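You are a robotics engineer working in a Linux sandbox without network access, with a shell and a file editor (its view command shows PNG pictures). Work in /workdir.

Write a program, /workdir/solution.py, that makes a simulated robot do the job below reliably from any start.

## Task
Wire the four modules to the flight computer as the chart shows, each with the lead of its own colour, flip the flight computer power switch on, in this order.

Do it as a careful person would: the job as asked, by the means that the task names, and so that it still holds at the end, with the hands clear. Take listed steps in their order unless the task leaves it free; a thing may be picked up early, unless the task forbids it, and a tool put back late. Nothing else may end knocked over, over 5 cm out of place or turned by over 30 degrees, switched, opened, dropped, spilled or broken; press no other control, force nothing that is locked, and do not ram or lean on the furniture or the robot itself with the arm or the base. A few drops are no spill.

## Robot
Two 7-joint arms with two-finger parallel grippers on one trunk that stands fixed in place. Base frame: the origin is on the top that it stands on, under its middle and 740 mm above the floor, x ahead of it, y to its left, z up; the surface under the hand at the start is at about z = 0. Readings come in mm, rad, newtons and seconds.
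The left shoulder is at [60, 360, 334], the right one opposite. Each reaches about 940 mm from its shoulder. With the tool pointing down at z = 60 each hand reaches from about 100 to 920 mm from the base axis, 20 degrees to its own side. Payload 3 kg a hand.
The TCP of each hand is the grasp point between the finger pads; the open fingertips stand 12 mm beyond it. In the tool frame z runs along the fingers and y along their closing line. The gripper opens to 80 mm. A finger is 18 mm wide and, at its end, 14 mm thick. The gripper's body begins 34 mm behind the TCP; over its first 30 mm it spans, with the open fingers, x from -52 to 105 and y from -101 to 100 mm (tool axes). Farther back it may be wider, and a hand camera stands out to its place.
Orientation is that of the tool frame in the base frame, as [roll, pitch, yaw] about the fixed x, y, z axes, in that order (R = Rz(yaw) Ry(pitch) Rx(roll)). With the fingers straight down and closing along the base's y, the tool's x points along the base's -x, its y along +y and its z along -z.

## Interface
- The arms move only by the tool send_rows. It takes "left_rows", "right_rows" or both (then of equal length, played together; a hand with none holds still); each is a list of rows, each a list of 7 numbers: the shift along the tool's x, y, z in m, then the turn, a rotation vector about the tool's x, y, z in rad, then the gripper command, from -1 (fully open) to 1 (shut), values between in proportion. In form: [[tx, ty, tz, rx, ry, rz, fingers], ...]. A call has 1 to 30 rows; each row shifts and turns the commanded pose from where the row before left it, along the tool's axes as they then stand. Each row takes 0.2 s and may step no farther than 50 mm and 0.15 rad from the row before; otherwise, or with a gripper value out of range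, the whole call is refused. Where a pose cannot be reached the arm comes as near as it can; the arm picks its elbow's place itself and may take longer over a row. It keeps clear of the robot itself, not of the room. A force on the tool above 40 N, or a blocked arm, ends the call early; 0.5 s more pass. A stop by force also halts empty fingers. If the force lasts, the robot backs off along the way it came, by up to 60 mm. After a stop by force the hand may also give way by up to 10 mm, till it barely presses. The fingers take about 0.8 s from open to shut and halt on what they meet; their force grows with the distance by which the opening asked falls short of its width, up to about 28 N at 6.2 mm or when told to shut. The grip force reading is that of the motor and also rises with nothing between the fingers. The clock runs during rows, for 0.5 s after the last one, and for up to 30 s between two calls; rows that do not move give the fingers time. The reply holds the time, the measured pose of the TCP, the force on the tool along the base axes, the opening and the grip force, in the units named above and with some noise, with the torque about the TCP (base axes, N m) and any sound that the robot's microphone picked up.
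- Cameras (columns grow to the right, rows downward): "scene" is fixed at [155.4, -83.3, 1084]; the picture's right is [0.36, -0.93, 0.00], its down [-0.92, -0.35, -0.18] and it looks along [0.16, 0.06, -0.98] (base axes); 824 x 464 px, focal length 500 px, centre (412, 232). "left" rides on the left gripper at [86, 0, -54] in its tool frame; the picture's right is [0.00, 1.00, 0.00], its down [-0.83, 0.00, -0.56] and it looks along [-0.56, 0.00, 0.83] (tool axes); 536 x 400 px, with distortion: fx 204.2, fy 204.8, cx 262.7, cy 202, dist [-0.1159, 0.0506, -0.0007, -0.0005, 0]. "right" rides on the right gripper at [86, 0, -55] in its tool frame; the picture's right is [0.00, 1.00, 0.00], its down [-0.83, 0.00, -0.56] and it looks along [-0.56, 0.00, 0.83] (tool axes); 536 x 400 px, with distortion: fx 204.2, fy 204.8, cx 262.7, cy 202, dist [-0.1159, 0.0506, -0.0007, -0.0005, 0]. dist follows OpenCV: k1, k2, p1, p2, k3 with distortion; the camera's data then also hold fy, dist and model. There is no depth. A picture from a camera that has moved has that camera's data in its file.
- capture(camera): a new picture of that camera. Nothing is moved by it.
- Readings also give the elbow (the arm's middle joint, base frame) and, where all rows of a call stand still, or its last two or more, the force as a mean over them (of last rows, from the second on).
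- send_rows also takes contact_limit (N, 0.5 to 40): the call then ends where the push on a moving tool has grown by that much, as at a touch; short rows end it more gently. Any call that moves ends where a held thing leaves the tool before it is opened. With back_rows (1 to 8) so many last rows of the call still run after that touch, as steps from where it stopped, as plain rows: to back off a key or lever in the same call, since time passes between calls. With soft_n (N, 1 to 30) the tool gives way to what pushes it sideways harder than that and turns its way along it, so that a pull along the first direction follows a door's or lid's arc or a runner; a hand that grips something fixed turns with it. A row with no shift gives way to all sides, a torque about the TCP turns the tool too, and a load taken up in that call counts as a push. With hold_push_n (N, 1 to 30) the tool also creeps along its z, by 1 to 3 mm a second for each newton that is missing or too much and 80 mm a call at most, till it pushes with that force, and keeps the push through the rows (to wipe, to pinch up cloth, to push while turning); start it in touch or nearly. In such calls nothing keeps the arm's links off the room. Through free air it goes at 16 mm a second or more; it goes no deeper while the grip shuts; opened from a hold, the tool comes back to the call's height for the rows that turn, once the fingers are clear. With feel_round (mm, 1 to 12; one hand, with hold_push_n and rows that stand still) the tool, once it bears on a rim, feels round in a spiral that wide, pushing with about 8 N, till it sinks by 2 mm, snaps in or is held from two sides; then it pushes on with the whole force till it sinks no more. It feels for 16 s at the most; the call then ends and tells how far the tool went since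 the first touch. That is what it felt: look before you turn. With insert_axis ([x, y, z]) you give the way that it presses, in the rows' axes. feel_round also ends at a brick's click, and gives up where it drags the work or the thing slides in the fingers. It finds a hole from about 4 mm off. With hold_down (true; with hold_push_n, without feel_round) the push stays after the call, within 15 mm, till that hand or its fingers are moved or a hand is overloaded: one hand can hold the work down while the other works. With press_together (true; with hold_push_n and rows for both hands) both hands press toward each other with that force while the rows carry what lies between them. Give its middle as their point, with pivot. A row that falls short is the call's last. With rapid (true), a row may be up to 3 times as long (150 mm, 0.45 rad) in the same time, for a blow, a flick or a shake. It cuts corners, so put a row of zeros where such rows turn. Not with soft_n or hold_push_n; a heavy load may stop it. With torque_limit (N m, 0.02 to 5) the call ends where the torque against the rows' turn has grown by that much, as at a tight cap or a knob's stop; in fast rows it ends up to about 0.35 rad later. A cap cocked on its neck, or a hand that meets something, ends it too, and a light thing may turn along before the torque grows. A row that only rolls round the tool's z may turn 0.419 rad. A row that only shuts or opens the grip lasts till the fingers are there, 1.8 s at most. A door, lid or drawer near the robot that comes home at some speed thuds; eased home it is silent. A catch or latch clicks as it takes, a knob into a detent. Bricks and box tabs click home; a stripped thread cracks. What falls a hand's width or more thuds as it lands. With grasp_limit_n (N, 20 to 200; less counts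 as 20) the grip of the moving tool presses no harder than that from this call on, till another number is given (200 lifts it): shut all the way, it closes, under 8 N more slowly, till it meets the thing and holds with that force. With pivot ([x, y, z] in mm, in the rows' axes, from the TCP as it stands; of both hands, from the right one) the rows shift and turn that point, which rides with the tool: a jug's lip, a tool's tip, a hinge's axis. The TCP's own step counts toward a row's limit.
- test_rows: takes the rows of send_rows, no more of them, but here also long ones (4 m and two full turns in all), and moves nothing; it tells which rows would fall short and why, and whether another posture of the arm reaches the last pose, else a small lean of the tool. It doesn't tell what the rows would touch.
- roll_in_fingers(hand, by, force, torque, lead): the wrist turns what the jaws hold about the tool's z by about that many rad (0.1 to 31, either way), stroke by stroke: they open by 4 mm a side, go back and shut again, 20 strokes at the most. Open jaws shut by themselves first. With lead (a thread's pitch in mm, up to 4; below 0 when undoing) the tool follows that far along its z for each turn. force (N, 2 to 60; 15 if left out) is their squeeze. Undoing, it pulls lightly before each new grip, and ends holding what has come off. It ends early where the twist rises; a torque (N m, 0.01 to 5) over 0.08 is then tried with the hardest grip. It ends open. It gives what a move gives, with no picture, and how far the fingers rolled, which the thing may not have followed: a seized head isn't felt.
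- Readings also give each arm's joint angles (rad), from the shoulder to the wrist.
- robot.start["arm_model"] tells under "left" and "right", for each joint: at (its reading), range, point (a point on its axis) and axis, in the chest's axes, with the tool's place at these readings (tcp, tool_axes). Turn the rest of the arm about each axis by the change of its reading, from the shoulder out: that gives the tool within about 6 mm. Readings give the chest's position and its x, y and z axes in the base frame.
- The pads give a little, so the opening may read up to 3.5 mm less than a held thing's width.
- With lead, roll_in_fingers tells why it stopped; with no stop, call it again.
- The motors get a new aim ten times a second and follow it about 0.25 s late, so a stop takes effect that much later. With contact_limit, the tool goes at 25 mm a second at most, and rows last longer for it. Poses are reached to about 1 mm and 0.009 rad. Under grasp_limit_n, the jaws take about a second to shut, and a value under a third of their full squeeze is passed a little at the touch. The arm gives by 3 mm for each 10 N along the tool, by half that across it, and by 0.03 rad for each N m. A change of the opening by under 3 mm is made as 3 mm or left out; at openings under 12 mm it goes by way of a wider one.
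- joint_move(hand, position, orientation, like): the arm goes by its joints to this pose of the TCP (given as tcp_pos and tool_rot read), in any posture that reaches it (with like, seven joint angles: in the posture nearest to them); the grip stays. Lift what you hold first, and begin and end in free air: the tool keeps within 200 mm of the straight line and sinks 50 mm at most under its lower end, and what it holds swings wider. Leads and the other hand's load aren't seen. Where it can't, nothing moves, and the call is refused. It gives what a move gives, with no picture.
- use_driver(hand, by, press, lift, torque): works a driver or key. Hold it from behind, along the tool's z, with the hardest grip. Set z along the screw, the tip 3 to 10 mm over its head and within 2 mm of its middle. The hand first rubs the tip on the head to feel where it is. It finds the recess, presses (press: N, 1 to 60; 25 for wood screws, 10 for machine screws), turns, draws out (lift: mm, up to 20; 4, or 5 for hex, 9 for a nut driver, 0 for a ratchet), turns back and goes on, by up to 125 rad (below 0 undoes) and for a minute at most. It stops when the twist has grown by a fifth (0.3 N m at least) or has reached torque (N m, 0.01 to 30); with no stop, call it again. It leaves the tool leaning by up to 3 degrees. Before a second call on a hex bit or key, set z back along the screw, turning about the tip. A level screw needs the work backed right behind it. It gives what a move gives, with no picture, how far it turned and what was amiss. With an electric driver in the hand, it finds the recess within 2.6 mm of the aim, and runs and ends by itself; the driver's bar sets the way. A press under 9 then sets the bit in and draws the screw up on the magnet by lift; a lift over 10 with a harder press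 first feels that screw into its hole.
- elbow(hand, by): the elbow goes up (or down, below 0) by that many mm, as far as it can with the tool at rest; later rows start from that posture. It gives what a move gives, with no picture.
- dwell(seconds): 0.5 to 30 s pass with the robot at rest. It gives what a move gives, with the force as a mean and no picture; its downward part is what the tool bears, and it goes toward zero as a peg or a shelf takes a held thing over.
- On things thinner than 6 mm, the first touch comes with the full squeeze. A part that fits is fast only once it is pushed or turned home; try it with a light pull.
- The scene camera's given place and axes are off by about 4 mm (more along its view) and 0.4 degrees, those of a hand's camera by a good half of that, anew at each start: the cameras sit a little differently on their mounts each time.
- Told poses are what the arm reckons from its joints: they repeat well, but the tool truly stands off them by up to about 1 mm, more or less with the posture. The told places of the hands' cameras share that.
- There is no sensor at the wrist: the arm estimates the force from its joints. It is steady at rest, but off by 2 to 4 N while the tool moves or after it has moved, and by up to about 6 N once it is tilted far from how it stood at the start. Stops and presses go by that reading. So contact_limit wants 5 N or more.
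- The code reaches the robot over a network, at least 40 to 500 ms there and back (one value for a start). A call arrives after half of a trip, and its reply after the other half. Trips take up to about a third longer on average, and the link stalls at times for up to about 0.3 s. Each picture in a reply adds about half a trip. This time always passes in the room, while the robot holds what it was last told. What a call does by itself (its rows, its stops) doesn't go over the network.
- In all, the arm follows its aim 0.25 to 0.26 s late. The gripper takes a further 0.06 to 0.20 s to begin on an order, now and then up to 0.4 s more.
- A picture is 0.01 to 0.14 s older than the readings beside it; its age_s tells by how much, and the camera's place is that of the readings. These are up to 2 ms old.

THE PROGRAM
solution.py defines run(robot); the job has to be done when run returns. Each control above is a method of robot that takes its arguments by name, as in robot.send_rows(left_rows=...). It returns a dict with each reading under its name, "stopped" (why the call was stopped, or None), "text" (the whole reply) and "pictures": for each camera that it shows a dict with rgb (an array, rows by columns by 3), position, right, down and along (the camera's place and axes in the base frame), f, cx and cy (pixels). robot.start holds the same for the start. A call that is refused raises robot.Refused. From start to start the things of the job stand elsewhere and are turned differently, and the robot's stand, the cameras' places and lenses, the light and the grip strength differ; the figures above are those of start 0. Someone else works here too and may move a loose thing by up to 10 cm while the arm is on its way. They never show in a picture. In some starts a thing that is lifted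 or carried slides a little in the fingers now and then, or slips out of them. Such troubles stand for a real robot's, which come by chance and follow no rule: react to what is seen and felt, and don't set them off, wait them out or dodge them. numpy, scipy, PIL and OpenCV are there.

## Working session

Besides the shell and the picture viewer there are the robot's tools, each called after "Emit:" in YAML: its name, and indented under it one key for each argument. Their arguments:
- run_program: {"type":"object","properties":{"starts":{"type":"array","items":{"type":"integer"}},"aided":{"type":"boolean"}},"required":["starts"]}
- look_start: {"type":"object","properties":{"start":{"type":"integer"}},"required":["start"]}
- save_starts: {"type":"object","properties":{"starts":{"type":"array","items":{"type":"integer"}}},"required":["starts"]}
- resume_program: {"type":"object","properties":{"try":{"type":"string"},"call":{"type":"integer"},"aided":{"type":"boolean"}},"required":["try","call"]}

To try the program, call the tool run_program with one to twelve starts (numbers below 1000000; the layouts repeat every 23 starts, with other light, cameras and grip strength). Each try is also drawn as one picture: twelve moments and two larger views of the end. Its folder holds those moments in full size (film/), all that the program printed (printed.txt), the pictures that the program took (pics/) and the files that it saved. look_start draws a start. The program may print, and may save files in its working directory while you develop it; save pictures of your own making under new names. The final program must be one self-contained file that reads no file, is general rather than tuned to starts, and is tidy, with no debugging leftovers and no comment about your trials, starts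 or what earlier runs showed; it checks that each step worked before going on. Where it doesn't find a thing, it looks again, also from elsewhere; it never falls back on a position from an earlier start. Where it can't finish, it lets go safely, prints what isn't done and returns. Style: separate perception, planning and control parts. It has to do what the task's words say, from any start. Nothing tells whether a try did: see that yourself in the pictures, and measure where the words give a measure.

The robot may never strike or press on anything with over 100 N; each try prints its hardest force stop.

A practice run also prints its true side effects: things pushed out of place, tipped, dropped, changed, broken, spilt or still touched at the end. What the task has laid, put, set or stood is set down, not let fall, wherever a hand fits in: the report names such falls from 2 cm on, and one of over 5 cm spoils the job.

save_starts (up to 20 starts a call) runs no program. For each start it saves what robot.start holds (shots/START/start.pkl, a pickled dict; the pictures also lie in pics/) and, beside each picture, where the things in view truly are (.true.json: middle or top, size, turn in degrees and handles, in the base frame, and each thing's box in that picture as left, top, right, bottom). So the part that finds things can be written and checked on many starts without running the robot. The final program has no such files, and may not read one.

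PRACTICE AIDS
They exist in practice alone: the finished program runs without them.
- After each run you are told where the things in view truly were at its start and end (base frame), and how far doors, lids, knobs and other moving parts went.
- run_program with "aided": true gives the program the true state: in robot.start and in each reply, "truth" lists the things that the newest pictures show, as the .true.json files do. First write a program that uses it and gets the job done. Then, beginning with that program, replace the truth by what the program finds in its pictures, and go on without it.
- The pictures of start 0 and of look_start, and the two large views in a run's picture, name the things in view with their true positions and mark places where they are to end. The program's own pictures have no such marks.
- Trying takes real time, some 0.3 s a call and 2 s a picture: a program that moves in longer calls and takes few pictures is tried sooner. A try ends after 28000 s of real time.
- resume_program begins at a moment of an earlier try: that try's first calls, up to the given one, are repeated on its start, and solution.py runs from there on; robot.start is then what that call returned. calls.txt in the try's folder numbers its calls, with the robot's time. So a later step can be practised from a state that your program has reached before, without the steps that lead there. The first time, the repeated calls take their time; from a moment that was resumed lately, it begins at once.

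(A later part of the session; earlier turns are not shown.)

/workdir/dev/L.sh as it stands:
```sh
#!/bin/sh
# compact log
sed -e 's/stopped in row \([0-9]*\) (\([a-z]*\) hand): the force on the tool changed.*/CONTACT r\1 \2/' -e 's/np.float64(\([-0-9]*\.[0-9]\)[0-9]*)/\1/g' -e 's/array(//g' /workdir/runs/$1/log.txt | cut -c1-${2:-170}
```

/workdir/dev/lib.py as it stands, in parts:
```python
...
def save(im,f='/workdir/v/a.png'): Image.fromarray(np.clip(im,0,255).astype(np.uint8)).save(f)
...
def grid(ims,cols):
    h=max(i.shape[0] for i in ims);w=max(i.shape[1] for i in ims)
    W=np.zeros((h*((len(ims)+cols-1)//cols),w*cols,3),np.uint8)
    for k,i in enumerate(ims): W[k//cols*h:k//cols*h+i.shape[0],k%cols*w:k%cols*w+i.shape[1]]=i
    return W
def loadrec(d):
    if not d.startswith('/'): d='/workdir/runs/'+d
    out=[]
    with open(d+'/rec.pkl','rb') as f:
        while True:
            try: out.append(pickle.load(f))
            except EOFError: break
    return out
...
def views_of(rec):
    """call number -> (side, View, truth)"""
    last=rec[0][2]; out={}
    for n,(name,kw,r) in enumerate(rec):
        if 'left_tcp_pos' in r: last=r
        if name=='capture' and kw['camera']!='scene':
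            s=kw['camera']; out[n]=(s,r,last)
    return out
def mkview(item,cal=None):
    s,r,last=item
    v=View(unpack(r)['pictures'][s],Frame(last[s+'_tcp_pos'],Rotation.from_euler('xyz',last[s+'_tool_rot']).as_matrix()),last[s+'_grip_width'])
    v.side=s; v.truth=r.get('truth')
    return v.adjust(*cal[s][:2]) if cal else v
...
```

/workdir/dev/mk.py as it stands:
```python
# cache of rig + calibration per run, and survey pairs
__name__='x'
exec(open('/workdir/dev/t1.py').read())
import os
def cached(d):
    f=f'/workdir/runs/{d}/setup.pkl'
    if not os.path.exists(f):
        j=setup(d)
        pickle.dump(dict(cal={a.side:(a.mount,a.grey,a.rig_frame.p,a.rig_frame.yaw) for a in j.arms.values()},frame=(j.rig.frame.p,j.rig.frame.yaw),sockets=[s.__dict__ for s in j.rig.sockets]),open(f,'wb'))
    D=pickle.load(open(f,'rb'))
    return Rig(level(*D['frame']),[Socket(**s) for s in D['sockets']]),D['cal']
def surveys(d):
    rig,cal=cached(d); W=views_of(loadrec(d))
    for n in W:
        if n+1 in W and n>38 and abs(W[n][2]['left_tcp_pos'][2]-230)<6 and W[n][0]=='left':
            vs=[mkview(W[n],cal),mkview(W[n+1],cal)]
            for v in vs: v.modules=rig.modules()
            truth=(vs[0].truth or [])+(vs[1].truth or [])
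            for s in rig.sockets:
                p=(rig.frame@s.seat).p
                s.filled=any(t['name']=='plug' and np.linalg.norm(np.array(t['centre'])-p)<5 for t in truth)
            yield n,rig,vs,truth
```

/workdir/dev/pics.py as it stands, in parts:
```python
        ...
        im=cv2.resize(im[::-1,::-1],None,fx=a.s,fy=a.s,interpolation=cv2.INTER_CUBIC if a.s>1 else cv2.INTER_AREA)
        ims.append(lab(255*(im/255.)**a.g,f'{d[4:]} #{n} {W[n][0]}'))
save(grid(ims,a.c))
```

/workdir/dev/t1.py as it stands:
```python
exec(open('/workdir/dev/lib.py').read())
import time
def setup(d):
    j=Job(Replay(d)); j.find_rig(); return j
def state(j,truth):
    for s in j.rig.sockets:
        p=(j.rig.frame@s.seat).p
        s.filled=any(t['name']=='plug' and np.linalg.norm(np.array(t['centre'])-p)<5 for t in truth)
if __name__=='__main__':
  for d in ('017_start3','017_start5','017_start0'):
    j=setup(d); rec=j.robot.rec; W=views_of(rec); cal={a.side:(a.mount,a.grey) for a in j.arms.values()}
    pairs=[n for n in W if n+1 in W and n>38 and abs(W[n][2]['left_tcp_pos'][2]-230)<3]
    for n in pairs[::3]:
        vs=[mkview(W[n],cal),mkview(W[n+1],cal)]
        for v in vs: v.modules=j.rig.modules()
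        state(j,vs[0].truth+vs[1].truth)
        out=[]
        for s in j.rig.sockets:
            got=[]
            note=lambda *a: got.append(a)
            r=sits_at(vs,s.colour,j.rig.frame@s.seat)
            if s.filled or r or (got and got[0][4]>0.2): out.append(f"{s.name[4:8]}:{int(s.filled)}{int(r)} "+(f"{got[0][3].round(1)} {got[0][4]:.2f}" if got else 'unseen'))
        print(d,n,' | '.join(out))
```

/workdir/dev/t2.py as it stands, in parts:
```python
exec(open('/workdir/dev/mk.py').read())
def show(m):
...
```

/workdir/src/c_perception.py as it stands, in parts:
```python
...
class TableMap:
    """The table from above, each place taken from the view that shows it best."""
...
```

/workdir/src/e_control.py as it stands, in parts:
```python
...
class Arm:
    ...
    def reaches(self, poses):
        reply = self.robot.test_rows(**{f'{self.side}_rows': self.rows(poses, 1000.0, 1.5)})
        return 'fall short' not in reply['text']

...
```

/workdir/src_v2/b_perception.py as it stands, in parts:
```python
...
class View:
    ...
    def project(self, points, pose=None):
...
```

Emit:
run_program:
  starts: [3,4,5,6,7,8,9,10,11,12,13,14]
  aided: true

```text
start 3: the program ran to its end; ended at 669 s after 375 calls; force stops 0; side effects: none; picture: runs/019_start3/film.png
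truly, at the start (base frame, mm): data lead middle [172.0, -97.0, 3.0]; plug middle [249.0, 17.0, 7.0], turned -60.0 degrees; plug middle [310.0, -91.0, 7.0], turned -60.0 degrees; data lead middle [342.0, -347.0, 3.0]; plug middle [445.0, -256.0, 7.0], turned -75.0 degrees; plug middle [477.0, -376.0, 7.0], turned -75.0 degrees; data lead middle [282.0, 328.0, 3.0]; plug middle [418.0, 304.0, 7.0], turned -127.0 degrees; plug middle [344.0, 205.0, 7.0], turned -127.0 degrees; data lead middle [301.0, -26.0, 4.0]; plug middle [430.0, -6.0, 7.0], turned -113.0 degrees; plug middle [381.0, -120.0, 7.0], turned -113.0 degrees; flight computer power switch middle [497.0, -70.0, 72.0], turned to -0.0 degrees (shut 0.0, open 50.0); brushless motor middle [764.0, 262.0, 178.0], turned 70.0 degrees; wiring chart middle [624.0, 0.0, 171.0], turned -90.0 degrees; servo middle [870.0, 190.0, 179.0], turned -8.0 degrees
truly, at the end (base frame, mm): data lead middle [361.0, 131.0, 15.0]; plug middle [440.0, 310.0, 24.0], turned -90.0 degrees; plug middle [440.0, -48.0, 25.0], turned -91.0 degrees; data lead middle [319.0, 133.0, 8.0]; plug middle [440.0, 190.0, 24.0], turned -90.0 degrees; plug middle [440.0, 80.0, 24.0], turned -90.0 degrees; data lead middle [318.0, -137.0, 9.0]; plug middle [440.0, -80.0, 25.0], turned -90.0 degrees; plug middle [440.0, -190.0, 23.0], turned -90.0 degrees; data lead middle [354.0, -145.0, 11.0]; plug middle [440.0, 16.0, 24.0], turned -90.0 degrees; plug middle [440.0, -309.0, 24.0], turned -91.0 degrees; flight computer power switch middle [513.0, -70.0, 72.0], turned to 49.9 degrees (shut 0.0, open 50.0)
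truly, parts that move: flight computer power switch turns from 0 (shut) to 50 (open) degrees: -0 at the start, -0 to 49.9 on the way, 49.9 at the end
Done: all leads are wired and the power is on.

start 4: the program ran to its end; ended at 1101 s after 650 calls; force stops 0; side effects: none; picture: runs/019_start4/film.png
truly, at the start (base frame, mm): data lead middle [286.0, 233.0, 3.0]; plug middle [418.0, 273.0, 7.0], turned -100.0 degrees; plug middle [396.0, 151.0, 7.0], turned -100.0 degrees; data lead middle [149.0, -187.0, 3.0]; plug middle [256.0, -101.0, 7.0], turned -78.0 degrees; plug middle [281.0, -223.0, 7.0], turned -78.0 degrees; data lead middle [287.0, 402.0, 3.0]; plug middle [419.0, 443.0, 7.0], turned -99.0 degrees; plug middle [399.0, 321.0, 7.0], turned -99.0 degrees; data lead middle [340.0, -11.0, 3.0]; plug middle [431.0, 92.0, 7.0], turned -68.0 degrees; plug middle [478.0, -23.0, 7.0], turned -68.0 degrees; flight computer power switch middle [497.0, 30.0, 72.0], turned to -0.0 degrees (shut 0.0, open 50.0); wiring chart middle [624.0, 100.0, 171.0], turned -90.0 degrees; propeller balancer test button middle [810.0, 118.0, 197.0], slid to -0.0 (shut 0.0, open 3.0); brushless motor middle [764.0, 362.0, 178.0], turned 70.0 degrees
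truly, at the end (base frame, mm): data lead middle [262.0, 102.0, 7.0]; plug middle [283.0, 248.0, 7.0], turned -57.0 degrees; plug middle [440.0, 53.0, 24.0], turned -92.0 degrees; data lead middle [309.0, 238.0, 10.0]; plug middle [439.0, 290.0, 25.0], turned -89.0 degrees; plug middle [426.0, 182.0, 7.0], turned -95.0 degrees; data lead middle [319.0, -31.0, 7.0]; plug middle [440.0, 20.0, 24.0], turned -90.0 degrees; plug middle [440.0, -90.0, 23.0], turned -90.0 degrees; data lead middle [348.0, -48.0, 13.0]; plug middle [440.0, 116.0, 24.0], turned -90.0 degrees; plug middle [440.0, -210.0, 24.0], turned -91.0 degrees; flight computer power switch middle [497.0, 30.0, 72.0], turned to -0.0 degrees (shut 0.0, open 50.0); wiring chart middle [624.0, 100.0, 171.0], turned -90.0 degrees
truly, parts that move: flight computer power switch turns from 0 (shut) to 50 (open) degrees: -0 at the start, -0 to -0 on the way, -0 at the end; propeller balancer test button slides from 0 (shut) to 3 (open) mm: -0 at the start, -0 to -0 on the way, -0 at the end
CRASH  lean=lean))
    ~~~~~~~~~~~~~~^^^^^^^^^^^^^^^^^^^^^^^^^^^^^^^^^^^^^^^^^^^^^^^^^^^^^^^^^^^
  File "solution.py", line 1090, in move_both
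    reply = self.robot.send_rows(left_rows=left, right_rows=right)
  File "solution.py", line 1409, in call
    if (r.get('time_s') or 0) > _CAP: raise SystemExit('time cap')
                                      ^^^^^^^^^^^^^^^^^^^^^^^^^^^^
SystemExit: time cap

start 5: the program ran to its end; ended at 656 s after 338 calls; force stops 0; side effects: none; picture: runs/019_start5/film.png
truly, at the start (base frame, mm): data lead middle [207.0, 36.0, 4.0]; plug middle [343.0, 58.0, 7.0], turned -107.0 degrees; plug middle [306.0, -60.0, 7.0], turned -108.0 degrees; data lead middle [361.0, -348.0, 3.0]; plug middle [466.0, -258.0, 7.0], turned -76.0 degrees; plug middle [496.0, -379.0, 7.0], turned -76.0 degrees; data lead middle [267.0, 206.0, 3.0]; plug middle [376.0, 291.0, 7.0], turned -79.0 degrees; plug middle [400.0, 169.0, 7.0], turned -79.0 degrees; data lead middle [206.0, -71.0, 3.0]; plug middle [329.0, -10.0, 7.0], turned -90.0 degrees; plug middle [328.0, -134.0, 7.0], turned -90.0 degrees; flight computer power switch middle [497.0, -70.0, 72.0], turned to -0.0 degrees (shut 0.0, open 50.0); brushless motor middle [764.0, 262.0, 178.0], turned 70.0 degrees; brushless motor middle [756.0, 182.0, 178.0], turned 110.0 degrees; black servo horn middle [890.0, 262.0, 202.0], turned to 25.0 degrees (shut -60.0, open 60.0)
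truly, at the end (base frame, mm): data lead middle [361.0, 132.0, 14.0]; plug middle [440.0, 310.0, 24.0], turned -89.0 degrees; plug middle [440.0, -48.0, 25.0], turned -91.0 degrees; data lead middle [319.0, 132.0, 8.0]; plug middle [440.0, 190.0, 24.0], turned -90.0 degrees; plug middle [440.0, 80.0, 24.0], turned -89.0 degrees; data lead middle [319.0, -139.0, 9.0]; plug middle [440.0, -80.0, 24.0], turned -90.0 degrees; plug middle [440.0, -190.0, 24.0], turned -90.0 degrees; data lead middle [349.0, -145.0, 11.0]; plug middle [440.0, 16.0, 24.0], turned -90.0 degrees; plug middle [440.0, -310.0, 24.0], turned -90.0 degrees; flight computer power switch middle [513.0, -70.0, 72.0], turned to 49.9 degrees (shut 0.0, open 50.0)
truly, parts that move: flight computer power switch turns from 0 (shut) to 50 (open) degrees: -0 at the start, -0 to 49.9 on the way, 49.9 at the end; black servo horn turns from -60 (shut) to 60 (open) degrees: 25 at the start, 25 to 25 on the way, 25 at the end
Done: all leads are wired and the power is on.

start 6: the program ran to its end; ended at 795 s after 455 calls; force stops 0; side effects: none; picture: runs/019_start6/film.png
truly, at the start (base frame, mm): data lead middle [263.0, 140.0, 3.0]; plug middle [399.0, 159.0, 7.0], turned -109.0 degrees; plug middle [359.0, 42.0, 7.0], turned -109.0 degrees; data lead middle [330.0, -402.0, 3.0]; plug middle [415.0, -294.0, 7.0], turned -65.0 degrees; plug middle [467.0, -407.0, 7.0], turned -65.0 degrees; data lead middle [361.0, 369.0, 3.0]; plug middle [498.0, 362.0, 7.0], turned -120.0 degrees; plug middle [437.0, 254.0, 7.0], turned -120.0 degrees; data lead middle [264.0, -144.0, 3.0]; plug middle [370.0, -56.0, 7.0], turned -77.0 degrees; plug middle [398.0, -177.0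, 7.0], turned -77.0 degrees; flight computer power switch middle [497.0, -70.0, 72.0], turned to -0.0 degrees (shut 0.0, open 50.0); brushless motor middle [764.0, 262.0, 178.0], turned 70.0 degrees; brushless motor middle [756.0, 182.0, 178.0], turned 110.0 degrees; propeller middle [880.0, -210.0, 168.0], turned -2.0 degrees
truly, at the end (base frame, mm): data lead middle [362.0, 132.0, 13.0]; plug middle [440.0, 310.0, 24.0], turned -90.0 degrees; plug middle [440.0, -48.0, 25.0], turned -91.0 degrees; data lead middle [318.0, 138.0, 8.0]; plug middle [439.0, 190.0, 23.0], turned -91.0 degrees; plug middle [440.0, 80.0, 24.0], turned -91.0 degrees; data lead middle [318.0, -141.0, 10.0]; plug middle [440.0, -80.0, 25.0], turned -90.0 degrees; plug middle [439.0, -190.0, 23.0], turned -90.0 degrees; data lead middle [348.0, -147.0, 11.0]; plug middle [440.0, 16.0, 24.0], turned -90.0 degrees; plug middle [440.0, -310.0, 24.0], turned -90.0 degrees; flight computer power switch middle [513.0, -70.0, 72.0], turned to 49.9 degrees (shut 0.0, open 50.0)
truly, parts that move: flight computer power switch turns from 0 (shut) to 50 (open) degrees: -0 at the start, -0 to 49.9 on the way, 49.9 at the end
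Done: all leads are wired and the power is on.

start 7: the program ran to its end; ended at 1102 s after 625 calls; force stops 0; side effects: none; picture: runs/019_start7/film.png
truly, at the start (base frame, mm): data lead middle [211.0, 156.0, 5.0]; plug middle [337.0, 211.0, 7.0], turned -93.0 degrees; plug middle [331.0, 87.0, 7.0], turned -91.0 degrees; data lead middle [256.0, -223.0, 3.0]; plug middle [386.0, -178.0, 7.0], turned -98.0 degrees; plug middle [369.0, -301.0, 7.0], turned -98.0 degrees; data lead middle [268.0, 203.0, 3.0]; plug middle [372.0, 311.0, 7.0], turned -68.0 degrees; plug middle [387.0, 192.0, 7.0], turned -61.0 degrees; data lead middle [289.0, 69.0, 3.0]; plug middle [427.0, 63.0, 7.0], turned -117.0 degrees; plug middle [366.0, -44.0, 7.0], turned -120.0 degrees; flight computer power switch middle [497.0, -20.0, 72.0], turned to -0.0 degrees (shut 0.0, open 50.0); brushless motor middle [764.0, 312.0, 178.0], turned 70.0 degrees; brushless motor middle [756.0, 232.0, 178.0], turned 110.0 degrees; wiring chart middle [624.0, 50.0, 171.0], turned -90.0 degrees
truly, at the end (base frame, mm): data lead middle [299.0, 225.0, 6.0]; plug middle [440.0, 360.0, 24.0], turned -90.0 degrees; plug middle [304.0, 20.0, 8.0], turned -166.0 degrees; data lead middle [318.0, 190.0, 12.0]; plug middle [440.0, 240.0, 24.0], turned -90.0 degrees; plug middle [440.0, 130.0, 24.0], turned -90.0 degrees; data lead middle [347.0, -16.0, 19.0]; plug middle [438.0, -27.0, 24.0], turned -99.0 degrees; plug middle [439.0, -136.0, 24.0], turned -101.0 degrees; data lead middle [346.0, -40.0, 13.0]; plug middle [440.0, 66.0, 24.0], turned -91.0 degrees; plug middle [409.0, -231.0, 10.0], turned -142.0 degrees; flight computer power switch middle [497.0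, -20.0, 72.0], turned to -0.0 degrees (shut 0.0, open 50.0); wiring chart middle [624.0, 50.0, 171.0], turned -90.0 degrees
truly, parts that move: flight computer power switch turns from 0 (shut) to 50 (open) degrees: -0 at the start, -0 to -0 on the way, -0 at the end; propeller balancer test button slides from 0 (shut) to 3 (open) mm: -0 at the start, -0 to -0 on the way, -0 at the end
CRASH in play
    self.reply = self.robot.send_rows(**{f'{self.side}_rows': rows[first:first + 30]}, **options)
                 ~~~~~~~~~~~~~~~~~~~~^^^^^^^^^^^^^^^^^^^^^^^^^^^^^^^^^^^^^^^^^^^^^^^^^^^^^^^^^^^^
  File "solution.py", line 1409, in call
    if (r.get('time_s') or 0) > _CAP: raise SystemExit('time cap')
                                      ^^^^^^^^^^^^^^^^^^^^^^^^^^^^
SystemExit: time cap

start 8: the program ran to its end; ended at 693 s after 404 calls; force stops 0; side effects: none; picture: runs/019_start8/film.png
truly, at the start (base frame, mm): data lead middle [276.0, -28.0, 3.0]; plug middle [395.0, 40.0, 7.0], turned -87.0 degrees; plug middle [402.0, -83.0, 7.0], turned -87.0 degrees; data lead middle [134.0, -152.0, 3.0]; plug middle [270.0, -136.0, 7.0], turned -110.0 degrees; plug middle [227.0, -253.0, 7.0], turned -110.0 degrees; data lead middle [277.0, 293.0, 3.0]; plug middle [369.0, 396.0, 7.0], turned -69.0 degrees; plug middle [414.0, 280.0, 7.0], turned -69.0 degrees; data lead middle [353.0, -162.0, 3.0]; plug middle [488.0, -121.0, 7.0], turned -106.0 degrees; plug middle [455.0, -241.0, 7.0], turned -106.0 degrees; flight computer power switch middle [497.0, -70.0, 72.0], turned to -0.0 degrees (shut 0.0, open 50.0); wiring chart middle [624.0, 0.0, 171.0], turned -90.0 degrees; brushless motor middle [764.0, 262.0, 178.0], turned 70.0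 degrees; propeller middle [880.0, -210.0, 168.0], turned -2.0 degrees
truly, at the end (base frame, mm): data lead middle [361.0, 131.0, 15.0]; plug middle [440.0, 310.0, 24.0], turned -90.0 degrees; plug middle [440.0, -48.0, 25.0], turned -90.0 degrees; data lead middle [318.0, 134.0, 8.0]; plug middle [440.0, 190.0, 24.0], turned -90.0 degrees; plug middle [438.0, 80.0, 23.0], turned -90.0 degrees; data lead middle [317.0, -131.0, 9.0]; plug middle [440.0, -80.0, 25.0], turned -90.0 degrees; plug middle [440.0, -190.0, 24.0], turned -90.0 degrees; data lead middle [349.0, -152.0, 11.0]; plug middle [439.0, 16.0, 23.0], turned -89.0 degrees; plug middle [440.0, -310.0, 24.0], turned -90.0 degrees; flight computer power switch middle [513.0, -70.0, 72.0], turned to 49.9 degrees (shut 0.0, open 50.0)
truly, parts that move: flight computer power switch turns from 0 (shut) to 50 (open) degrees: -0 at the start, -0 to 49.9 on the way, 49.9 at the end
Done: all leads are wired and the power is on.

start 9: the program ran to its end; ended at 1048 s after 642 calls; force stops 0; side effects: none; picture: runs/019_start9/film.png
truly, at the start (base frame, mm): data lead middle [196.0, 164.0, 3.0]; plug middle [316.0, 230.0, 7.0], turned -88.0 degrees; plug middle [321.0, 106.0, 7.0], turned -88.0 degrees; data lead middle [157.0, -178.0, 3.0]; plug middle [279.0, -115.0, 7.0], turned -89.0 degrees; plug middle [281.0, -239.0, 7.0], turned -89.0 degrees; data lead middle [299.0, 380.0, 3.0]; plug middle [422.0, 440.0, 7.0], turned -91.0 degrees; plug middle [421.0, 316.0, 7.0], turned -91.0 degrees; data lead middle [243.0, -52.0, 3.0]; plug middle [340.0, 36.0, 7.0], turned -70.0 degrees; plug middle [383.0, -81.0, 7.0], turned -70.0 degrees; flight computer power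 switch middle [497.0, 30.0, 72.0], turned to -0.0 degrees (shut 0.0, open 50.0); wiring chart middle [624.0, 100.0, 171.0], turned -90.0 degrees; brushless motor middle [764.0, 362.0, 178.0], turned 70.0 degrees; brushless motor middle [756.0, 282.0, 178.0], turned 110.0 degrees
truly, at the end (base frame, mm): data lead middle [360.0, 231.0, 14.0]; plug middle [440.0, 410.0, 24.0], turned -90.0 degrees; plug middle [440.0, 53.0, 24.0], turned -92.0 degrees; data lead middle [318.0, 229.0, 7.0]; plug middle [440.0, 290.0, 23.0], turned -90.0 degrees; plug middle [440.0, 180.0, 23.0], turned -90.0 degrees; data lead middle [318.0, -36.0, 9.0]; plug middle [440.0, 20.0, 24.0], turned -90.0 degrees; plug middle [440.0, -90.0, 24.0], turned -90.0 degrees; data lead middle [348.0, -44.0, 11.0]; plug middle [440.0, 116.0, 24.0], turned -89.0 degrees; plug middle [440.0, -210.0, 24.0], turned -90.0 degrees; flight computer power switch middle [513.0, 30.0, 72.0], turned to 49.9 degrees (shut 0.0, open 50.0)
truly, parts that move: flight computer power switch turns from 0 (shut) to 50 (open) degrees: -0 at the start, -0 to 49.9 on the way, 49.9 at the end
Done: all leads are wired and the power is on.

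start 10: the program ran to its end; ended at 1004 s after 749 calls; force stops 0; side effects: none; picture: runs/019_start10/film.png
truly, at the start (base frame, mm): data lead middle [223.0, 73.0, 3.0]; plug middle [326.0, 165.0, 7.0], turned -75.0 degrees; plug middle [358.0, 45.0, 7.0], turned -75.0 degrees; data lead middle [259.0, -380.0, 3.0]; plug middle [352.0, -278.0, 7.0], turned -69.0 degrees; plug middle [396.0, -394.0, 7.0], turned -69.0 degrees; data lead middle [301.0, 145.0, 4.0]; plug middle [395.0, 245.0, 7.0], turned -70.0 degrees; plug middle [437.0, 128.0, 7.0], turned -70.0 degrees; data lead middle [295.0, -201.0, 3.0]; plug middle [412.0, -130.0, 7.0], turned -85.0 degrees; plug middle [422.0, -254.0, 7.0], turned -85.0 degrees; flight computer power switch middle [497.0, -70.0, 72.0], turned to -0.0 degrees (shut 0.0, open 50.0); brushless motor middle [756.0, 182.0, 178.0], turned 110.0 degrees; brushless motor middle [764.0, 262.0, 178.0], turned 70.0 degrees; wiring chart middle [624.0, 0.0, 171.0], turned -90.0 degrees
truly, at the end (base frame, mm): data lead middle [361.0, 131.0, 14.0]; plug middle [440.0, 310.0, 24.0], turned -90.0 degrees; plug middle [440.0, -48.0, 24.0], turned -90.0 degrees; data lead middle [319.0, 129.0, 8.0]; plug middle [440.0, 190.0, 24.0], turned -91.0 degrees; plug middle [440.0, 80.0, 24.0], turned -90.0 degrees; data lead middle [322.0, -111.0, 10.0]; plug middle [440.0, -80.0, 24.0], turned -90.0 degrees; plug middle [440.0, -190.0, 24.0], turned -90.0 degrees; data lead middle [317.0, -98.0, 6.0]; plug middle [439.0, 16.0, 23.0], turned -89.0 degrees; plug middle [422.0, -220.0, 7.0], turned -102.0 degrees; flight computer power switch middle [497.0, -70.0, 72.0], turned to -0.0 degrees (shut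 0.0, open 50.0)
truly, parts that move: flight computer power switch turns from 0 (shut) to 50 (open) degrees: -0 at the start, -0 to -0 on the way, -0 at the end
Not done: the blue lead is not in the blue module.
Not done: the power is not on.

start 11: the program ran to its end; ended at 1102 s after 808 calls; force stops 0; side effects: none; picture: runs/019_start11/film.png
truly, at the start (base frame, mm): data lead middle [151.0, -27.0, 3.0]; plug middle [265.0, 45.0, 8.0], turned -89.0 degrees; plug middle [280.0, -72.0, 7.0], turned -80.0 degrees; data lead middle [330.0, -274.0, 3.0]; plug middle [465.0, -251.0, 7.0], turned -108.0 degrees; plug middle [428.0, -370.0, 7.0], turned -108.0 degrees; data lead middle [168.0, 109.0, 4.0]; plug middle [235.0, 230.0, 7.0], turned -56.0 degrees; plug middle [304.0, 127.0, 7.0], turned -58.0 degrees; data lead middle [244.0, -94.0, 4.0]; plug middle [362.0, -26.0, 7.0], turned -86.0 degrees; plug middle [370.0, -150.0, 7.0], turned -86.0 degrees; flight computer power switch middle [497.0, -70.0, 72.0], turned to -0.0 degrees (shut 0.0, open 50.0); wiring chart middle [624.0, 0.0, 171.0], turned -90.0 degrees; brushless motor middle [764.0, 262.0, 178.0], turned 70.0 degrees; servo middle [880.0, 260.0, 179.0], turned 10.0 degrees
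truly, at the end (base frame, mm): data lead middle [234.0, -113.0, 6.0]; plug middle [359.0, -146.0, 9.0], turned -71.0 degrees; plug middle [319.0, -141.0, 7.0], turned -91.0 degrees; data lead middle [324.0, 116.0, 13.0]; plug middle [440.0, 190.0, 24.0], turned -90.0 degrees; plug middle [440.0, 80.0, 24.0], turned -90.0 degrees; data lead middle [322.0, -106.0, 16.0]; plug middle [440.0, -80.0, 24.0], turned -90.0 degrees; plug middle [440.0, -190.0, 24.0], turned -90.0 degrees; data lead middle [347.0, -145.0, 15.0]; plug middle [440.0, 16.0, 24.0], turned -90.0 degrees; plug middle [441.0, -310.0, 24.0], turned -90.0 degrees; flight computer power switch middle [497.0, -70.0, 72.0], turned to -0.0 degrees (shut 0.0, open 50.0); wiring chart middle [624.0, 0.0, 171.0], turned -90.0 degrees
truly, parts that move: flight computer power switch turns from 0 (shut) to 50 (open) degrees: -0 at the start, -0 to -0 on the way, -0 at the end
CRASH in play
    self.reply = self.robot.send_rows(**{f'{self.side}_rows': rows[first:first + 30]}, **options)
                 ~~~~~~~~~~~~~~~~~~~~^^^^^^^^^^^^^^^^^^^^^^^^^^^^^^^^^^^^^^^^^^^^^^^^^^^^^^^^^^^^
  File "solution.py", line 1409, in call
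    if (r.get('time_s') or 0) > _CAP: raise SystemExit('time cap')
                                      ^^^^^^^^^^^^^^^^^^^^^^^^^^^^
SystemExit: time cap

start 12: the program ran to its end; ended at 1100 s after 586 calls; force stops 0; side effects: none; picture: runs/019_start12/film.png
truly, at the start (base frame, mm): data lead middle [228.0, 57.0, 3.0]; plug middle [332.0, 148.0, 7.0], turned -76.0 degrees; plug middle [362.0, 28.0, 7.0], turned -76.0 degrees; data lead middle [280.0, -393.0, 3.0]; plug middle [351.0, -276.0, 7.0], turned -58.0 degrees; plug middle [417.0, -381.0, 7.0], turned -58.0 degrees; data lead middle [242.0, 344.0, 3.0]; plug middle [375.0, 381.0, 7.0], turned -101.0 degrees; plug middle [350.0, 259.0, 7.0], turned -101.0 degrees; data lead middle [341.0, -164.0, 3.0]; plug middle [471.0, -119.0, 7.0], turned -98.0 degrees; plug middle [455.0, -242.0, 7.0], turned -98.0 degrees; flight computer power switch middle [497.0, -70.0, 72.0], turned to -0.0 degrees (shut 0.0, open 50.0); brushless motor middle [764.0, 262.0, 178.0], turned 70.0 degrees; brushless motor middle [756.0, 182.0, 178.0], turned 110.0 degrees; propeller middle [880.0, -210.0, 168.0], turned -2.0 degrees
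truly, at the end (base frame, mm): data lead middle [275.0, 196.0, 6.0]; plug middle [440.0, 310.0, 24.0], turned -90.0 degrees; plug middle [296.0, 28.0, 7.0], turned -110.0 degrees; data lead middle [284.0, 90.0, 10.0]; plug middle [362.0, 144.0, 8.0], turned -101.0 degrees; plug middle [440.0, 80.0, 24.0], turned -90.0 degrees; data lead middle [318.0, -129.0, 7.0]; plug middle [439.0, -79.0, 23.0], turned -92.0 degrees; plug middle [440.0, -190.0, 23.0], turned -90.0 degrees; data lead middle [349.0, -146.0, 10.0]; plug middle [440.0, 16.0, 24.0], turned -90.0 degrees; plug middle [440.0, -310.0, 24.0], turned -90.0 degrees; flight computer power switch middle [497.0, -70.0, 72.0], turned to -0.0 degrees (shut 0.0, open 50.0); wiring chart middle [624.0, 0.0, 171.0], turned -90.0 degrees
truly, parts that move: flight computer power switch turns from 0 (shut) to 50 (open) degrees: -0 at the start, -0 to -0 on the way, -0 at the end
CRASH in play
    self.reply = self.robot.send_rows(**{f'{self.side}_rows': rows[first:first + 30]}, **options)
                 ~~~~~~~~~~~~~~~~~~~~^^^^^^^^^^^^^^^^^^^^^^^^^^^^^^^^^^^^^^^^^^^^^^^^^^^^^^^^^^^^
  File "solution.py", line 1409, in call
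    if (r.get('time_s') or 0) > _CAP: raise SystemExit('time cap')
                                      ^^^^^^^^^^^^^^^^^^^^^^^^^^^^
SystemExit: time cap

start 13: the program ran to its end; ended at 681 s after 387 calls; force stops 0; side effects: none; picture: runs/019_start13/film.png
truly, at the start (base frame, mm): data lead middle [189.0, 62.0, 4.0]; plug middle [303.0, 140.0, 7.0], turned -82.0 degrees; plug middle [318.0, 17.0, 7.0], turned -83.0 degrees; data lead middle [267.0, -368.0, 3.0]; plug middle [378.0, -288.0, 7.0], turned -81.0 degrees; plug middle [398.0, -410.0, 7.0], turned -81.0 degrees; data lead middle [288.0, 129.0, 3.0]; plug middle [349.0, 252.0, 7.0], turned -53.0 degrees; plug middle [424.0, 153.0, 7.0], turned -53.0 degrees; data lead middle [195.0, -86.0, 3.0]; plug middle [318.0, -24.0, 7.0], turned -90.0 degrees; plug middle [318.0, -148.0, 7.0], turned -90.0 degrees; flight computer power switch middle [497.0, -70.0, 72.0], turned to -0.0 degrees (shut 0.0, open 50.0); brushless motor middle [764.0, 262.0, 178.0], turned 70.0 degrees; brushless motor middle [756.0, 182.0, 178.0], turned 110.0 degrees; wiring chart middle [624.0, 0.0, 171.0], turned -90.0 degrees
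truly, at the end (base frame, mm): data lead middle [364.0, 129.0, 19.0]; plug middle [440.0, -48.0, 25.0], turned 90.0 degrees; plug middle [440.0, 310.0, 24.0], turned -89.0 degrees; data lead middle [319.0, 131.0, 9.0]; plug middle [440.0, 190.0, 24.0], turned -90.0 degrees; plug middle [440.0, 80.0, 24.0], turned -90.0 degrees; data lead middle [319.0, -125.0, 8.0]; plug middle [440.0, -80.0, 24.0], turned -91.0 degrees; plug middle [440.0, -190.0, 24.0], turned -90.0 degrees; data lead middle [347.0, -147.0, 12.0]; plug middle [440.0, 16.0, 24.0], turned -89.0 degrees; plug middle [440.0, -310.0, 23.0], turned -91.0 degrees; flight computer power switch middle [513.0, -70.0, 72.0], turned to 49.9 degrees (shut 0.0, open 50.0)
truly, parts that move: flight computer power switch turns from 0 (shut) to 50 (open) degrees: -0 at the start, -0 to 49.9 on the way, 49.9 at the end
Done: all leads are wired and the power is on.

start 14: the program ran to its end; ended at 1104 s after 593 calls; force stops 0; side effects: none; picture: runs/019_start14/film.png
truly, at the start (base frame, mm): data lead middle [275.0, 117.0, 4.0]; plug middle [384.0, 193.0, 7.0], turned -84.0 degrees; plug middle [410.0, 72.0, 7.0], turned -84.0 degrees; data lead middle [285.0, -207.0, 4.0]; plug middle [420.0, -235.0, 7.0], turned -125.0 degrees; plug middle [342.0, -332.0, 7.0], turned -130.0 degrees; data lead middle [250.0, 246.0, 4.0]; plug middle [338.0, 359.0, 7.0], turned -63.0 degrees; plug middle [379.0, 244.0, 7.0], turned -59.0 degrees; data lead middle [270.0, -154.0, 3.0]; plug middle [347.0, -39.0, 7.0], turned -62.0 degrees; plug middle [407.0, -149.0, 7.0], turned -61.0 degrees; flight computer power switch middle [497.0, -70.0, 72.0], turned to -0.0 degrees (shut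 0.0, open 50.0); brushless motor middle [764.0, 262.0, 178.0], turned 70.0 degrees; wiring chart middle [624.0, 0.0, 171.0], turned -90.0 degrees; propeller middle [880.0, -210.0, 168.0], turned -2.0 degrees
truly, at the end (base frame, mm): data lead middle [315.0, -91.0, 5.0]; plug middle [343.0, -33.0, 9.0], turned 18.0 degrees; plug middle [381.0, -1.0, 7.0], turned -28.0 degrees; data lead middle [327.0, 104.0, 11.0]; plug middle [441.0, 190.0, 24.0], turned -90.0 degrees; plug middle [440.0, 80.0, 24.0], turned -89.0 degrees; data lead middle [344.0, -76.0, 12.0]; plug middle [440.0, -80.0, 24.0], turned -91.0 degrees; plug middle [440.0, -190.0, 24.0], turned -90.0 degrees; data lead middle [322.0, -52.0, 10.0]; plug middle [376.0, -58.0, 7.0], turned -60.0 degrees; plug middle [393.0, -166.0, 8.0], turned 60.0 degrees; flight computer power switch middle [497.0, -70.0, 72.0], turned to -0.0 degrees (shut 0.0, open 50.0); wiring chart middle [624.0, 0.0, 171.0], turned -90.0 degrees
truly, parts that move: flight computer power switch turns from 0 (shut) to 50 (open) degrees: -0 at the start, -0 to -0 on the way, -0 at the end
CRASH  lean=lean))
    ~~~~~~~~~~~~~~^^^^^^^^^^^^^^^^^^^^^^^^^^^^^^^^^^^^^^^^^^^^^^^^^^^^^^^^^^^
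  File "solution.py", line 1090, in move_both
    reply = self.robot.send_rows(left_rows=left, right_rows=right)
  File "solution.py", line 1409, in call
    if (r.get('time_s') or 0) > _CAP: raise SystemExit('time cap')
                                      ^^^^^^^^^^^^^^^^^^^^^^^^^^^^
SystemExit: time cap
```

```bash
cd /workdir; cat > dev/S.sh <<'E'
#!/bin/sh
# one line per move
/workdir/dev/L.sh $1 400 | grep -vE " sits | calib| module (red|green|blue|yellow) | chart " | sed '/CRASH/,$d' | python3 -c "
import sys,re
out='';last=''
for l in sys.stdin:
    l=l.strip(); w=l.split()
    if len(w)<2: continue
    k=w[1]; rest=' '.join(w[2:])
    rest=re.sub(r'\s+',' ',rest).replace('[ ','[').replace('. ',' ').replace('.]',']').replace('.0,',',').replace('.0]',']').replace(', False','').replace(' False','' if k=='pick' else ' NO').replace('the ','').replace(' module','-m')
    if k=='lead': out+='\n'+w[0]+' '+re.sub(r' \[\[.*','',rest).replace(', ',',').replace('None','-').replace('[','').replace(']','').replace('0.','.')
    elif k=='MOVE': out+=' => '+re.sub(r'^(l|r)\w+ ',r'\1',' '.join(rest.split()[1:])).replace(' 8.0 ',' ').replace('24.3 0.0','boot')
    elif k=='pick':
        if float(rest.split('] ')[-1].split()[0])<0.7 or 'True' in rest: out+=' |pk '+rest.split('] ')[-1]
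    elif k=='pinch':
        if float(w[2])>13.5: out+=' |pz '+rest
    elif k=='push': out+=' |ok' if 'True' in rest else ' |push '+re.sub(r'^(port .|\w+-m) ','',rest)
    elif k=='held':
        if float(w[-2])<0.55 or abs(float(re.findall(r'-?[\d.]+',rest)[0]))>2.8: out+=' |held '+re.sub(r'(\.\d)\d',r'\1',rest)
    elif k=='.':
        if 'CONTACT' in rest and 'heard' not in rest: out+=' c'+w[0][1:]
        elif 'test_rows' in rest: out+=' t!'
        elif 'heard: snap' in rest and 'pop' not in rest and 'since' not in rest: pass
        else: out+=' <'+w[0]+' '+' '.join(rest.split()[2:])[:${2:-50}]+'>'
    elif k=='SETBACK': out+=' |SB'+w[0]+' '+rest[:32]
    elif k in('switch','pushed'): pass
    else: out+=' |'+w[0]+' '+k+' '+rest[:60]
print(out)
"
E
for s in 4 7 9 10; do echo "== $s"; dev/S.sh 019_start$s; done
```

```text
== 4

#44 yellow 430 (282,-223,11,1),(258,-101,10,.91) => l75 [258 -101] 10 yellow-m 0.28 |ok
#67 yellow 430 -,(271,-74,-81,.91) => l0 [271 -74] -81 port A 0 |ok
#94 green 425 (398,322,-11,.97),(418,445,-10,.95) => l39 [398 322] -11 green-m 0 |ok
#119 green 430 -,(358,304,75,1) => r170 [358 304] 75 [315 92] 0.28 |SB#123 plug does not lie free where it 
#134 green 430 -,(358,305,75,1) => r227 [343 247] 73 drag [279 200]
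#153 green 430 -,(295,260,78,1) => r105 [295 260] 78 [363 104] 0
#178 green 425 -,(365,104,16,.98) => l4 [365 104] 16 port F 0.14 |ok
#204 blue 430 (432,93,24,1),(478,-23,19,.93) => r236 [395 -56] 0 drag [295 -60]
#226 blue 430 (382,-68,5,1),(433,93,24,1) => r0 [382 -68] 5 blue-m 0 |held [0 0 0] [0 0 0] 0.0 19.8
#247 blue 430 (375,-211,-29,1),(431,89,38,.95) => r0 [375 -211] -29 blue-m 0 |ok
#273 blue 440 -,(431,89,39,.98) => l269 [311 -5] 45 drag [237 -124]
#302 blue 435 -,(340,-11,49,1) => l0 [340 -11] 49 port C 0 |ok
#333 red 430 (397,152,-10,1),(419,273,-12,.82) => l100 [397 152] -10 [315 100] 0
#355 red 435 (316,99,-31,1),(420,273,-12,.8) => l0 [316 99] -31 port E boot |ok
#387 red 435 -,(420,273,4,.76) => l52 [420 273] 4 red-m 0.28 c394 |SB#394 left arm was stopped on its way
#400 red 435 -,(420,273,2,.71) => r227 [332 254] 22 drag [264 212]
#426 red 440 -,(340,258,29,1) => r113 [340 258] 29 [386 266] 0
#448 red 440 -,(389,268,19,1) => l102 [389 268] 19 [386 266] 0
#474 red 435 -,(388,266,16,1) => r202 [348 255] 17 drag [315 232]
#493 red 435 -,(351,252,31,1) => r113 [351 252] 31 [386 266] 0
#515 red 440 -,(389,268,19,1) => r210 [326 248] 19 drag [294 223]
#534 red 435 -,(353,254,29,1) => r201 [317 235] 27 drag [278 230]
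#561 red 440 -,(318,243,31,1) => r113 [318 243] 31 [386 266] 0
#583 red 435 -,(388,268,19,1) => r215 [308 239] 25 drag [277 213]
#603 red 435 -,(351,257,30,1) => r205 [304 229] 29 drag [264 222]
#628 red 445 -,(317,241,29,1) => r209 [286 222] 30 drag [251 242] <#647 heard: pop>
== 7

#44 yellow 430 (371,-300,-9,1),(387,-177,-6,1) => l56 [387 -177] -6 yellow-m 0.28 |ok
#69 yellow 430 -,(327,-119,-74,.79) => l0 [327 -119] -74 port A 0 |ok
#99 green 430 (372,311,22,1),(388,192,29,1) => l241 [341 165] 29 drag [302 119] c106
#125 green 430 (347,154,41,1),(372,310,23,1) => r287 [194 126] -64 drag [195 46]
#151 green 430 (326,263,45,1),(334,132,47,1) => r282 [193 49] -46 drag [193 -11] c158
#175 green 430 (295,220,52,.97),(311,100,60,.96) => r283 [191 -9] -32 drag [186 -48]
#197 green 420 (261,191,54,.93),(287,58,79,.52) => r0 [287 58] 79 green-m 0 |ok
#220 green 430 -,(259,193,53,.93) => r4 [259 193] 53 port F 0.14 |ok
#252 blue 430 (410,-56,30,1),(433,57,24,1) => r4 [410 -56] 30 blue-m 0.14 c264 |SB#264 right arm was stopped on its way
#273 blue 430 (411,-55,32,1),(433,57,24,1) => r192 [379 -77] 20 drag [343 -60]
#296 blue 430 (397,-65,25,1),(433,57,23,1) => r4 [397 -65] 25 blue-m 0.14 |ok
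#319 blue 440 -,(425,50,42,.98) => l202 [386 18] 19 drag [329 39]
#341 blue 435 -,(413,26,5,1) => l0 [413 26] 5 port C 0 |ok
#364 red 430 (382,-56,73,1),(290,129,99,.98) => l101 [290 129] 99 red-m 0.28 |ok
#387 red 435 -,(347,-56,-64,1) => r298 [328 89] 82 drag [269 143]
#406 red 435 -,(332,-9,-71,.87) => l254 [301 76] -68 drag [266 96]
#428 red 435 -,(331,5,-61,.87) => l249 [296 79] -68 drag [259 95] <#440 heard: pop>
#456 blue 435 -,(439,-233,-55,1) => r440 [348 -65] -39 drag [255 -29] <#465 heard: pop>
#481 green 415 -,(364,-78,-2,1) => r0 [364 -78] -2 green-m 0 |ok
#506 blue 435 -,(438,-181,49,1) => r200 [381 -198] -11 drag [344 -182]
#528 blue 435 -,(413,-206,22,1) => l197 [376 -217] -13 drag [340 -200]
#550 red 430 -,(319,-6,-75,.84) => r269 [300 64] 89 drag [267 87] c558 |pz 16.6 17.4 <#563 stopped in row 1 (right hand): held thing left too> |SB#563 fingers did not close on lead al
#570 red 435 -,(321,-8,-76,.8) => l261 [294 84] -74 drag [261 107] c577
#598 red 435 -,(310,12,-62,.59,True) => r257 [287 88] -70 drag [253 109]
#620 red 435 -,(303,25,-88,.54) => r251 [282 101] -71 drag [246 149]
== 9

#41 green 425 (422,315,-2,1),(423,440,0,.95) => l35 [422 315] -2 green-m 0 |ok
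#65 green 430 -,(321,284,66,1) => r9 [321 284] 66 port F 0.14 |held [3.5 -0 0.3] [0.0 0.3 -0.0] 0.8 19.2 |push NO [1.5 -0 0 ] <#90 right tool went since first touch: [2.9, 0.1, 1.1]> |push NO [0.7 0.2 1.5]
#101 green 425 -,(386,-14,-11,1) => l4 [386 -14] -11 port F 0.14 |ok
#127 yellow 430 (282,-239,1,1),(280,-114,-3,.77) => l77 [280 -114] -3 yellow-m 0.28 |ok
#152 yellow 430 -,(269,-102,-89,.76) => l266 [271 -20] 89 drag [300 54]
#171 yellow 425 -,(263,-38,-105,.89) => l0 [263 -38] -105 port A 0 |ok
#194 blue 430 (358,68,-1,.98),(385,-78,6,.76) => l0 [358 68] -1 port C 0 c209 |push NO [-8.9 0.6 -2.8] <#218 left tool went since first touch: [0.3, 1.5, 1.6] > |push NO [-8.2 1.6 0.3] c222
#229 blue 430 (349,211,38,1),(385,-78,7,.79) => r6 [349 211] 38 port C 0 |ok |SB#265 blue lead was not found |SB#278 blue lead was not found |SB#291 blue lead was not found |SB#304 blue lead was not found |SB#317 blue lead was not found |SB#330 blue lead was not found
#343 red 430 (295,262,17,.97),(322,106,-2,.58) => r100 [322 106] -2 [351 -8] 0 |SB#347 plug does not lie free where it 
#361 red 435 (294,261,18,1),(322,110,-8,.63,True) t! t! => r245 [235 102] 3 drag [199 85]
#389 red 430 (294,262,17,1),(284,104,18,.77,True) t! => r229 [222 90] 7 drag [190 163]
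#421 red 430 (240,123,-29,1),(294,262,17,1) => r3 [240 123] -29 port E boot c430 |SB#430 right arm was stopped on its way
#444 red 430 (240,123,-28,1),(294,262,17,1) => r209 [206 140] -25 drag [190 177]
#470 red 430 (218,156,-12,1),(294,262,16,1) => r3 [218 156] -12 port E boot |held [3.4 0.3 0.8] [0.0 -0.5 0.1] 0.6 5.7 |ok
#497 red 440 -,(294,262,17,1) => r113 [294 262] 17 [387 266] 0
#525 red 440 -,(395,265,20,1) => l62 [395 265] 20 red-m 0.28 |ok
#555 blue 440 -,(383,-75,-9,.92,True) |SB#555 blue lead is out of reach
#558 blue 440 -,(384,-78,7,.82) => r497 [251 68] 70 drag [276 144]
#582 blue 440 -,(372,-72,-38,.88) => r195 [342 -47] -45 drag [312 -21]
#601 blue 440 -,(340,-46,-39,1) => r0 [340 -46] -39 blue-m 0 |ok <#634 heard: click> |#642 END 2294
== 10

#41 green 430 (394,245,19,1),(435,128,21,1) => l192 [395 114] -2 drag [358 128]
#66 green 430 (394,246,6,1),(398,110,-16,1) => r11 [398 110] -16 green-m 0 |ok
#89 green 430 -,(344,183,59,1) => r4 [344 183] 59 port F 0.14 |held [3.1 -0 0.2] [0.0 0.3 -0.0] 1.0 19.2 |ok
#118 yellow 430 (352,-278,20,1),(396,-394,20,1) => l51 [352 -278] 20 yellow-m 0.28 |ok
#141 yellow 430 -,(349,-225,-87,1) => l0 [349 -225] -87 port A 0 c155 |push NO [-7.7 0.1 1.2] <#164 left tool went since first touch: [6.8, 0, 0.5] he> |ok
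#171 blue 425 (412,-131,4,1),(420,-221,7,1) => l0 [412 -131] 4 port C 0 |ok
#194 blue 435 -,(421,-220,-11,1) |SB#195 blue lead is out of reach
#198 blue 435 -,(421,-220,-10,1) |SB#199 blue lead is out of reach
#205 blue 435 -,(421,-220,-11,1) |SB#206 blue lead is out of reach
#212 blue 435 -,(421,-220,-12,1) |SB#213 blue lead is out of reach
#222 blue 435 -,(422,-220,-13,1) |SB#223 blue lead is out of reach
#232 blue 435 -,(422,-220,-10,1) |SB#233 blue lead is out of reach
#245 blue 435 -,(421,-220,-12,1) |SB#246 blue lead is out of reach
#258 red 430 (301,179,21,1),(357,46,16,1) => r61 [301 179] 21 red-m 0.28 |ok
#282 red 435 -,(357,48,-5,1) => r305 [256 188] 84 drag [261 267]
#304 red 435 -,(347,59,-55,.98) => r227 [307 109] -51 drag [258 172] c311
#328 red 425 -,(278,96,-61,1) => l100 [278 96] -61 [326 36] 0
#348 red 440 -,(328,34,-32,1) => l100 [328 34] -32 [302 24] 0
#368 red 435 -,(300,22,-52,1) => r0 [300 22] -52 port E boot c384 |push NO [-5.9 -0.1 -1.5] <#393 right tool went since first touch: [7.2, 0.5, 1.4]> |ok
#400 blue 440 -,(422,-220,-10,1) |SB#401 blue lead is out of reach
#404 blue 435 -,(422,-220,-10,1) |SB#405 blue lead is out of reach
#411 blue 440 -,(421,-220,-11,1) |SB#413 blue lead is out of reach
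#419 blue 435 -,(421,-220,-13,1) |SB#420 blue lead is out of reach
#429 blue 440 -,(421,-220,-12,1) |SB#430 blue lead is out of reach
#439 blue 440 -,(421,-220,-11,.98) |SB#440 blue lead is out of reach
#452 blue 435 -,(422,-220,-13,1) |SB#453 blue lead is out of reach
#465 blue 435 -,(421,-220,-12,1) |SB#466 blue lead is out of reach
#478 blue 435 -,(422,-220,-12,.98) |SB#479 blue lead is out of reach
#491 blue 435 -,(422,-220,-12,.96) |SB#492 blue lead is out of reach
#504 blue 435 -,(421,-220,-12,1) |SB#505 blue lead is out of reach
#517 blue 435 -,(422,-220,-12,.98) |SB#518 blue lead is out of reach
#530 blue 435 -,(421,-220,-12,1) |SB#531 blue lead is out of reach
#543 blue 435 -,(421,-220,-12,.96) |SB#544 blue lead is out of reach
#556 blue 435 -,(422,-220,-12,.98) |SB#557 blue lead is out of reach
#569 blue 435 -,(422,-220,-13,.98) |SB#570 blue lead is out of reach
#582 blue 435 -,(422,-220,-13,1) |SB#583 blue lead is out of reach
#595 blue 435 -,(421,-220,-12,.98) |SB#596 blue lead is out of reach
#608 blue 435 -,(422,-220,-12,.98) |SB#609 blue lead is out of reach
#621 blue 435 -,(422,-220,-12,1) |SB#622 blue lead is out of reach
#634 blue 435 -,(421,-220,-12,.96) |SB#635 blue lead is out of reach
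#647 blue 435 -,(422,-220,-12,.96) |SB#648 blue lead is out of reach
#660 blue 435 -,(422,-220,-13,1) |SB#661 blue lead is out of reach
#673 blue 435 -,(421,-220,-13,.98) |SB#674 blue lead is out of reach
#686 blue 435 -,(422,-220,-12,.96) |SB#687 blue lead is out of reach
#699 blue 435 -,(422,-220,-12,1) |SB#700 blue lead is out of reach
#712 blue 435 -,(421,-220,-12,1) |SB#713 blue lead is out of reach
#731 blue 435 -,(421,-220,-13,.96) |SB#732 blue lead is out of reach
#744 blue 435 -,(421,-220,-12,.96) |SB#745 blue lead is out of reach |#749 END 2190
```

```bash
cd /workdir && cat > dev/m.py <<'E'
# survey maps: python3 dev/m.py 019_start4:387,400 ... -> ortho-rectified colour picture of the table
exec(open('/workdir/dev/mk.py').read())
import argparse
a=argparse.ArgumentParser(); a.add_argument('items',nargs='+'); a.add_argument('-c',type=int,default=2); a.add_argument('-s',type=float,default=0.9); a=a.parse_args()
def ortho(vs,rig,s):
    T=TableMap(vs,[],(110,520),(rig.frame.p[1]-470,rig.frame.p[1]+470))
    x,y=np.meshgrid(np.arange(110,520,1/s),np.arange(rig.frame.p[1]-470,rig.frame.p[1]+470,1/s),indexing='ij')
    G=np.stack([x,y,0*x+4],-1); src=cv2.resize(T.source.astype(np.float32),x.shape[::-1],interpolation=cv2.INTER_NEAREST); im=np.zeros(x.shape+(3,))
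    for k,v in enumerate(vs):
        uv=v.project(G).astype(np.float32); im[src==k]=cv2.remap(v.image*190,uv[...,0],uv[...,1],cv2.INTER_CUBIC)[src==k]
    im=np.ascontiguousarray(np.clip(im[::-1,::-1],0,255).astype(np.uint8))
    for yy in range(-400,600,100):
        u=int((rig.frame.p[1]+470-yy)*s); cv2.putText(im,str(yy),(u-10,im.shape[0]-3),0,0.3,(0,0,0)); im[-14:-11,max(u-1,0):max(u+1,0)]=0
    for xx in (200,300,400): cv2.putText(im,str(xx),(1,int((520-xx)*s)+3),0,0.3,(0,0,0))
    return im
ims=[]
for it in a.items:
    d,ns=it.split(':'); rig,cal=cached(d); W=views_of(loadrec(d))
    P=[n for n in W if n+1 in W and n>38 and abs(W[n][2]['left_tcp_pos'][2]-230)<6 and W[n][0]=='left']
    for t in ns.split(','):
        sel=[n for n in P if int(t.split('-')[0])-5<=n<=int(t.split('-')[1])] if '-' in t else [max(n for n in P if n<=int(t))]
        for n in sel:
            ms=[n,n+1]+([n+3,n+4] if n+3 in W and n+4 in W and W[n+3][2]['left_tcp_pos'][2]>200 else [])
            ims.append(lab(ortho([mkview(W[m],cal) for m in ms],rig,a.s),f'{d[4:]} #{n}'))
save(grid(ims,a.c))
E
python3 dev/m.py 019_start10:41,118,171,194,282,400 019_start4:387,448 -c 2
```

```text
(no output)
```

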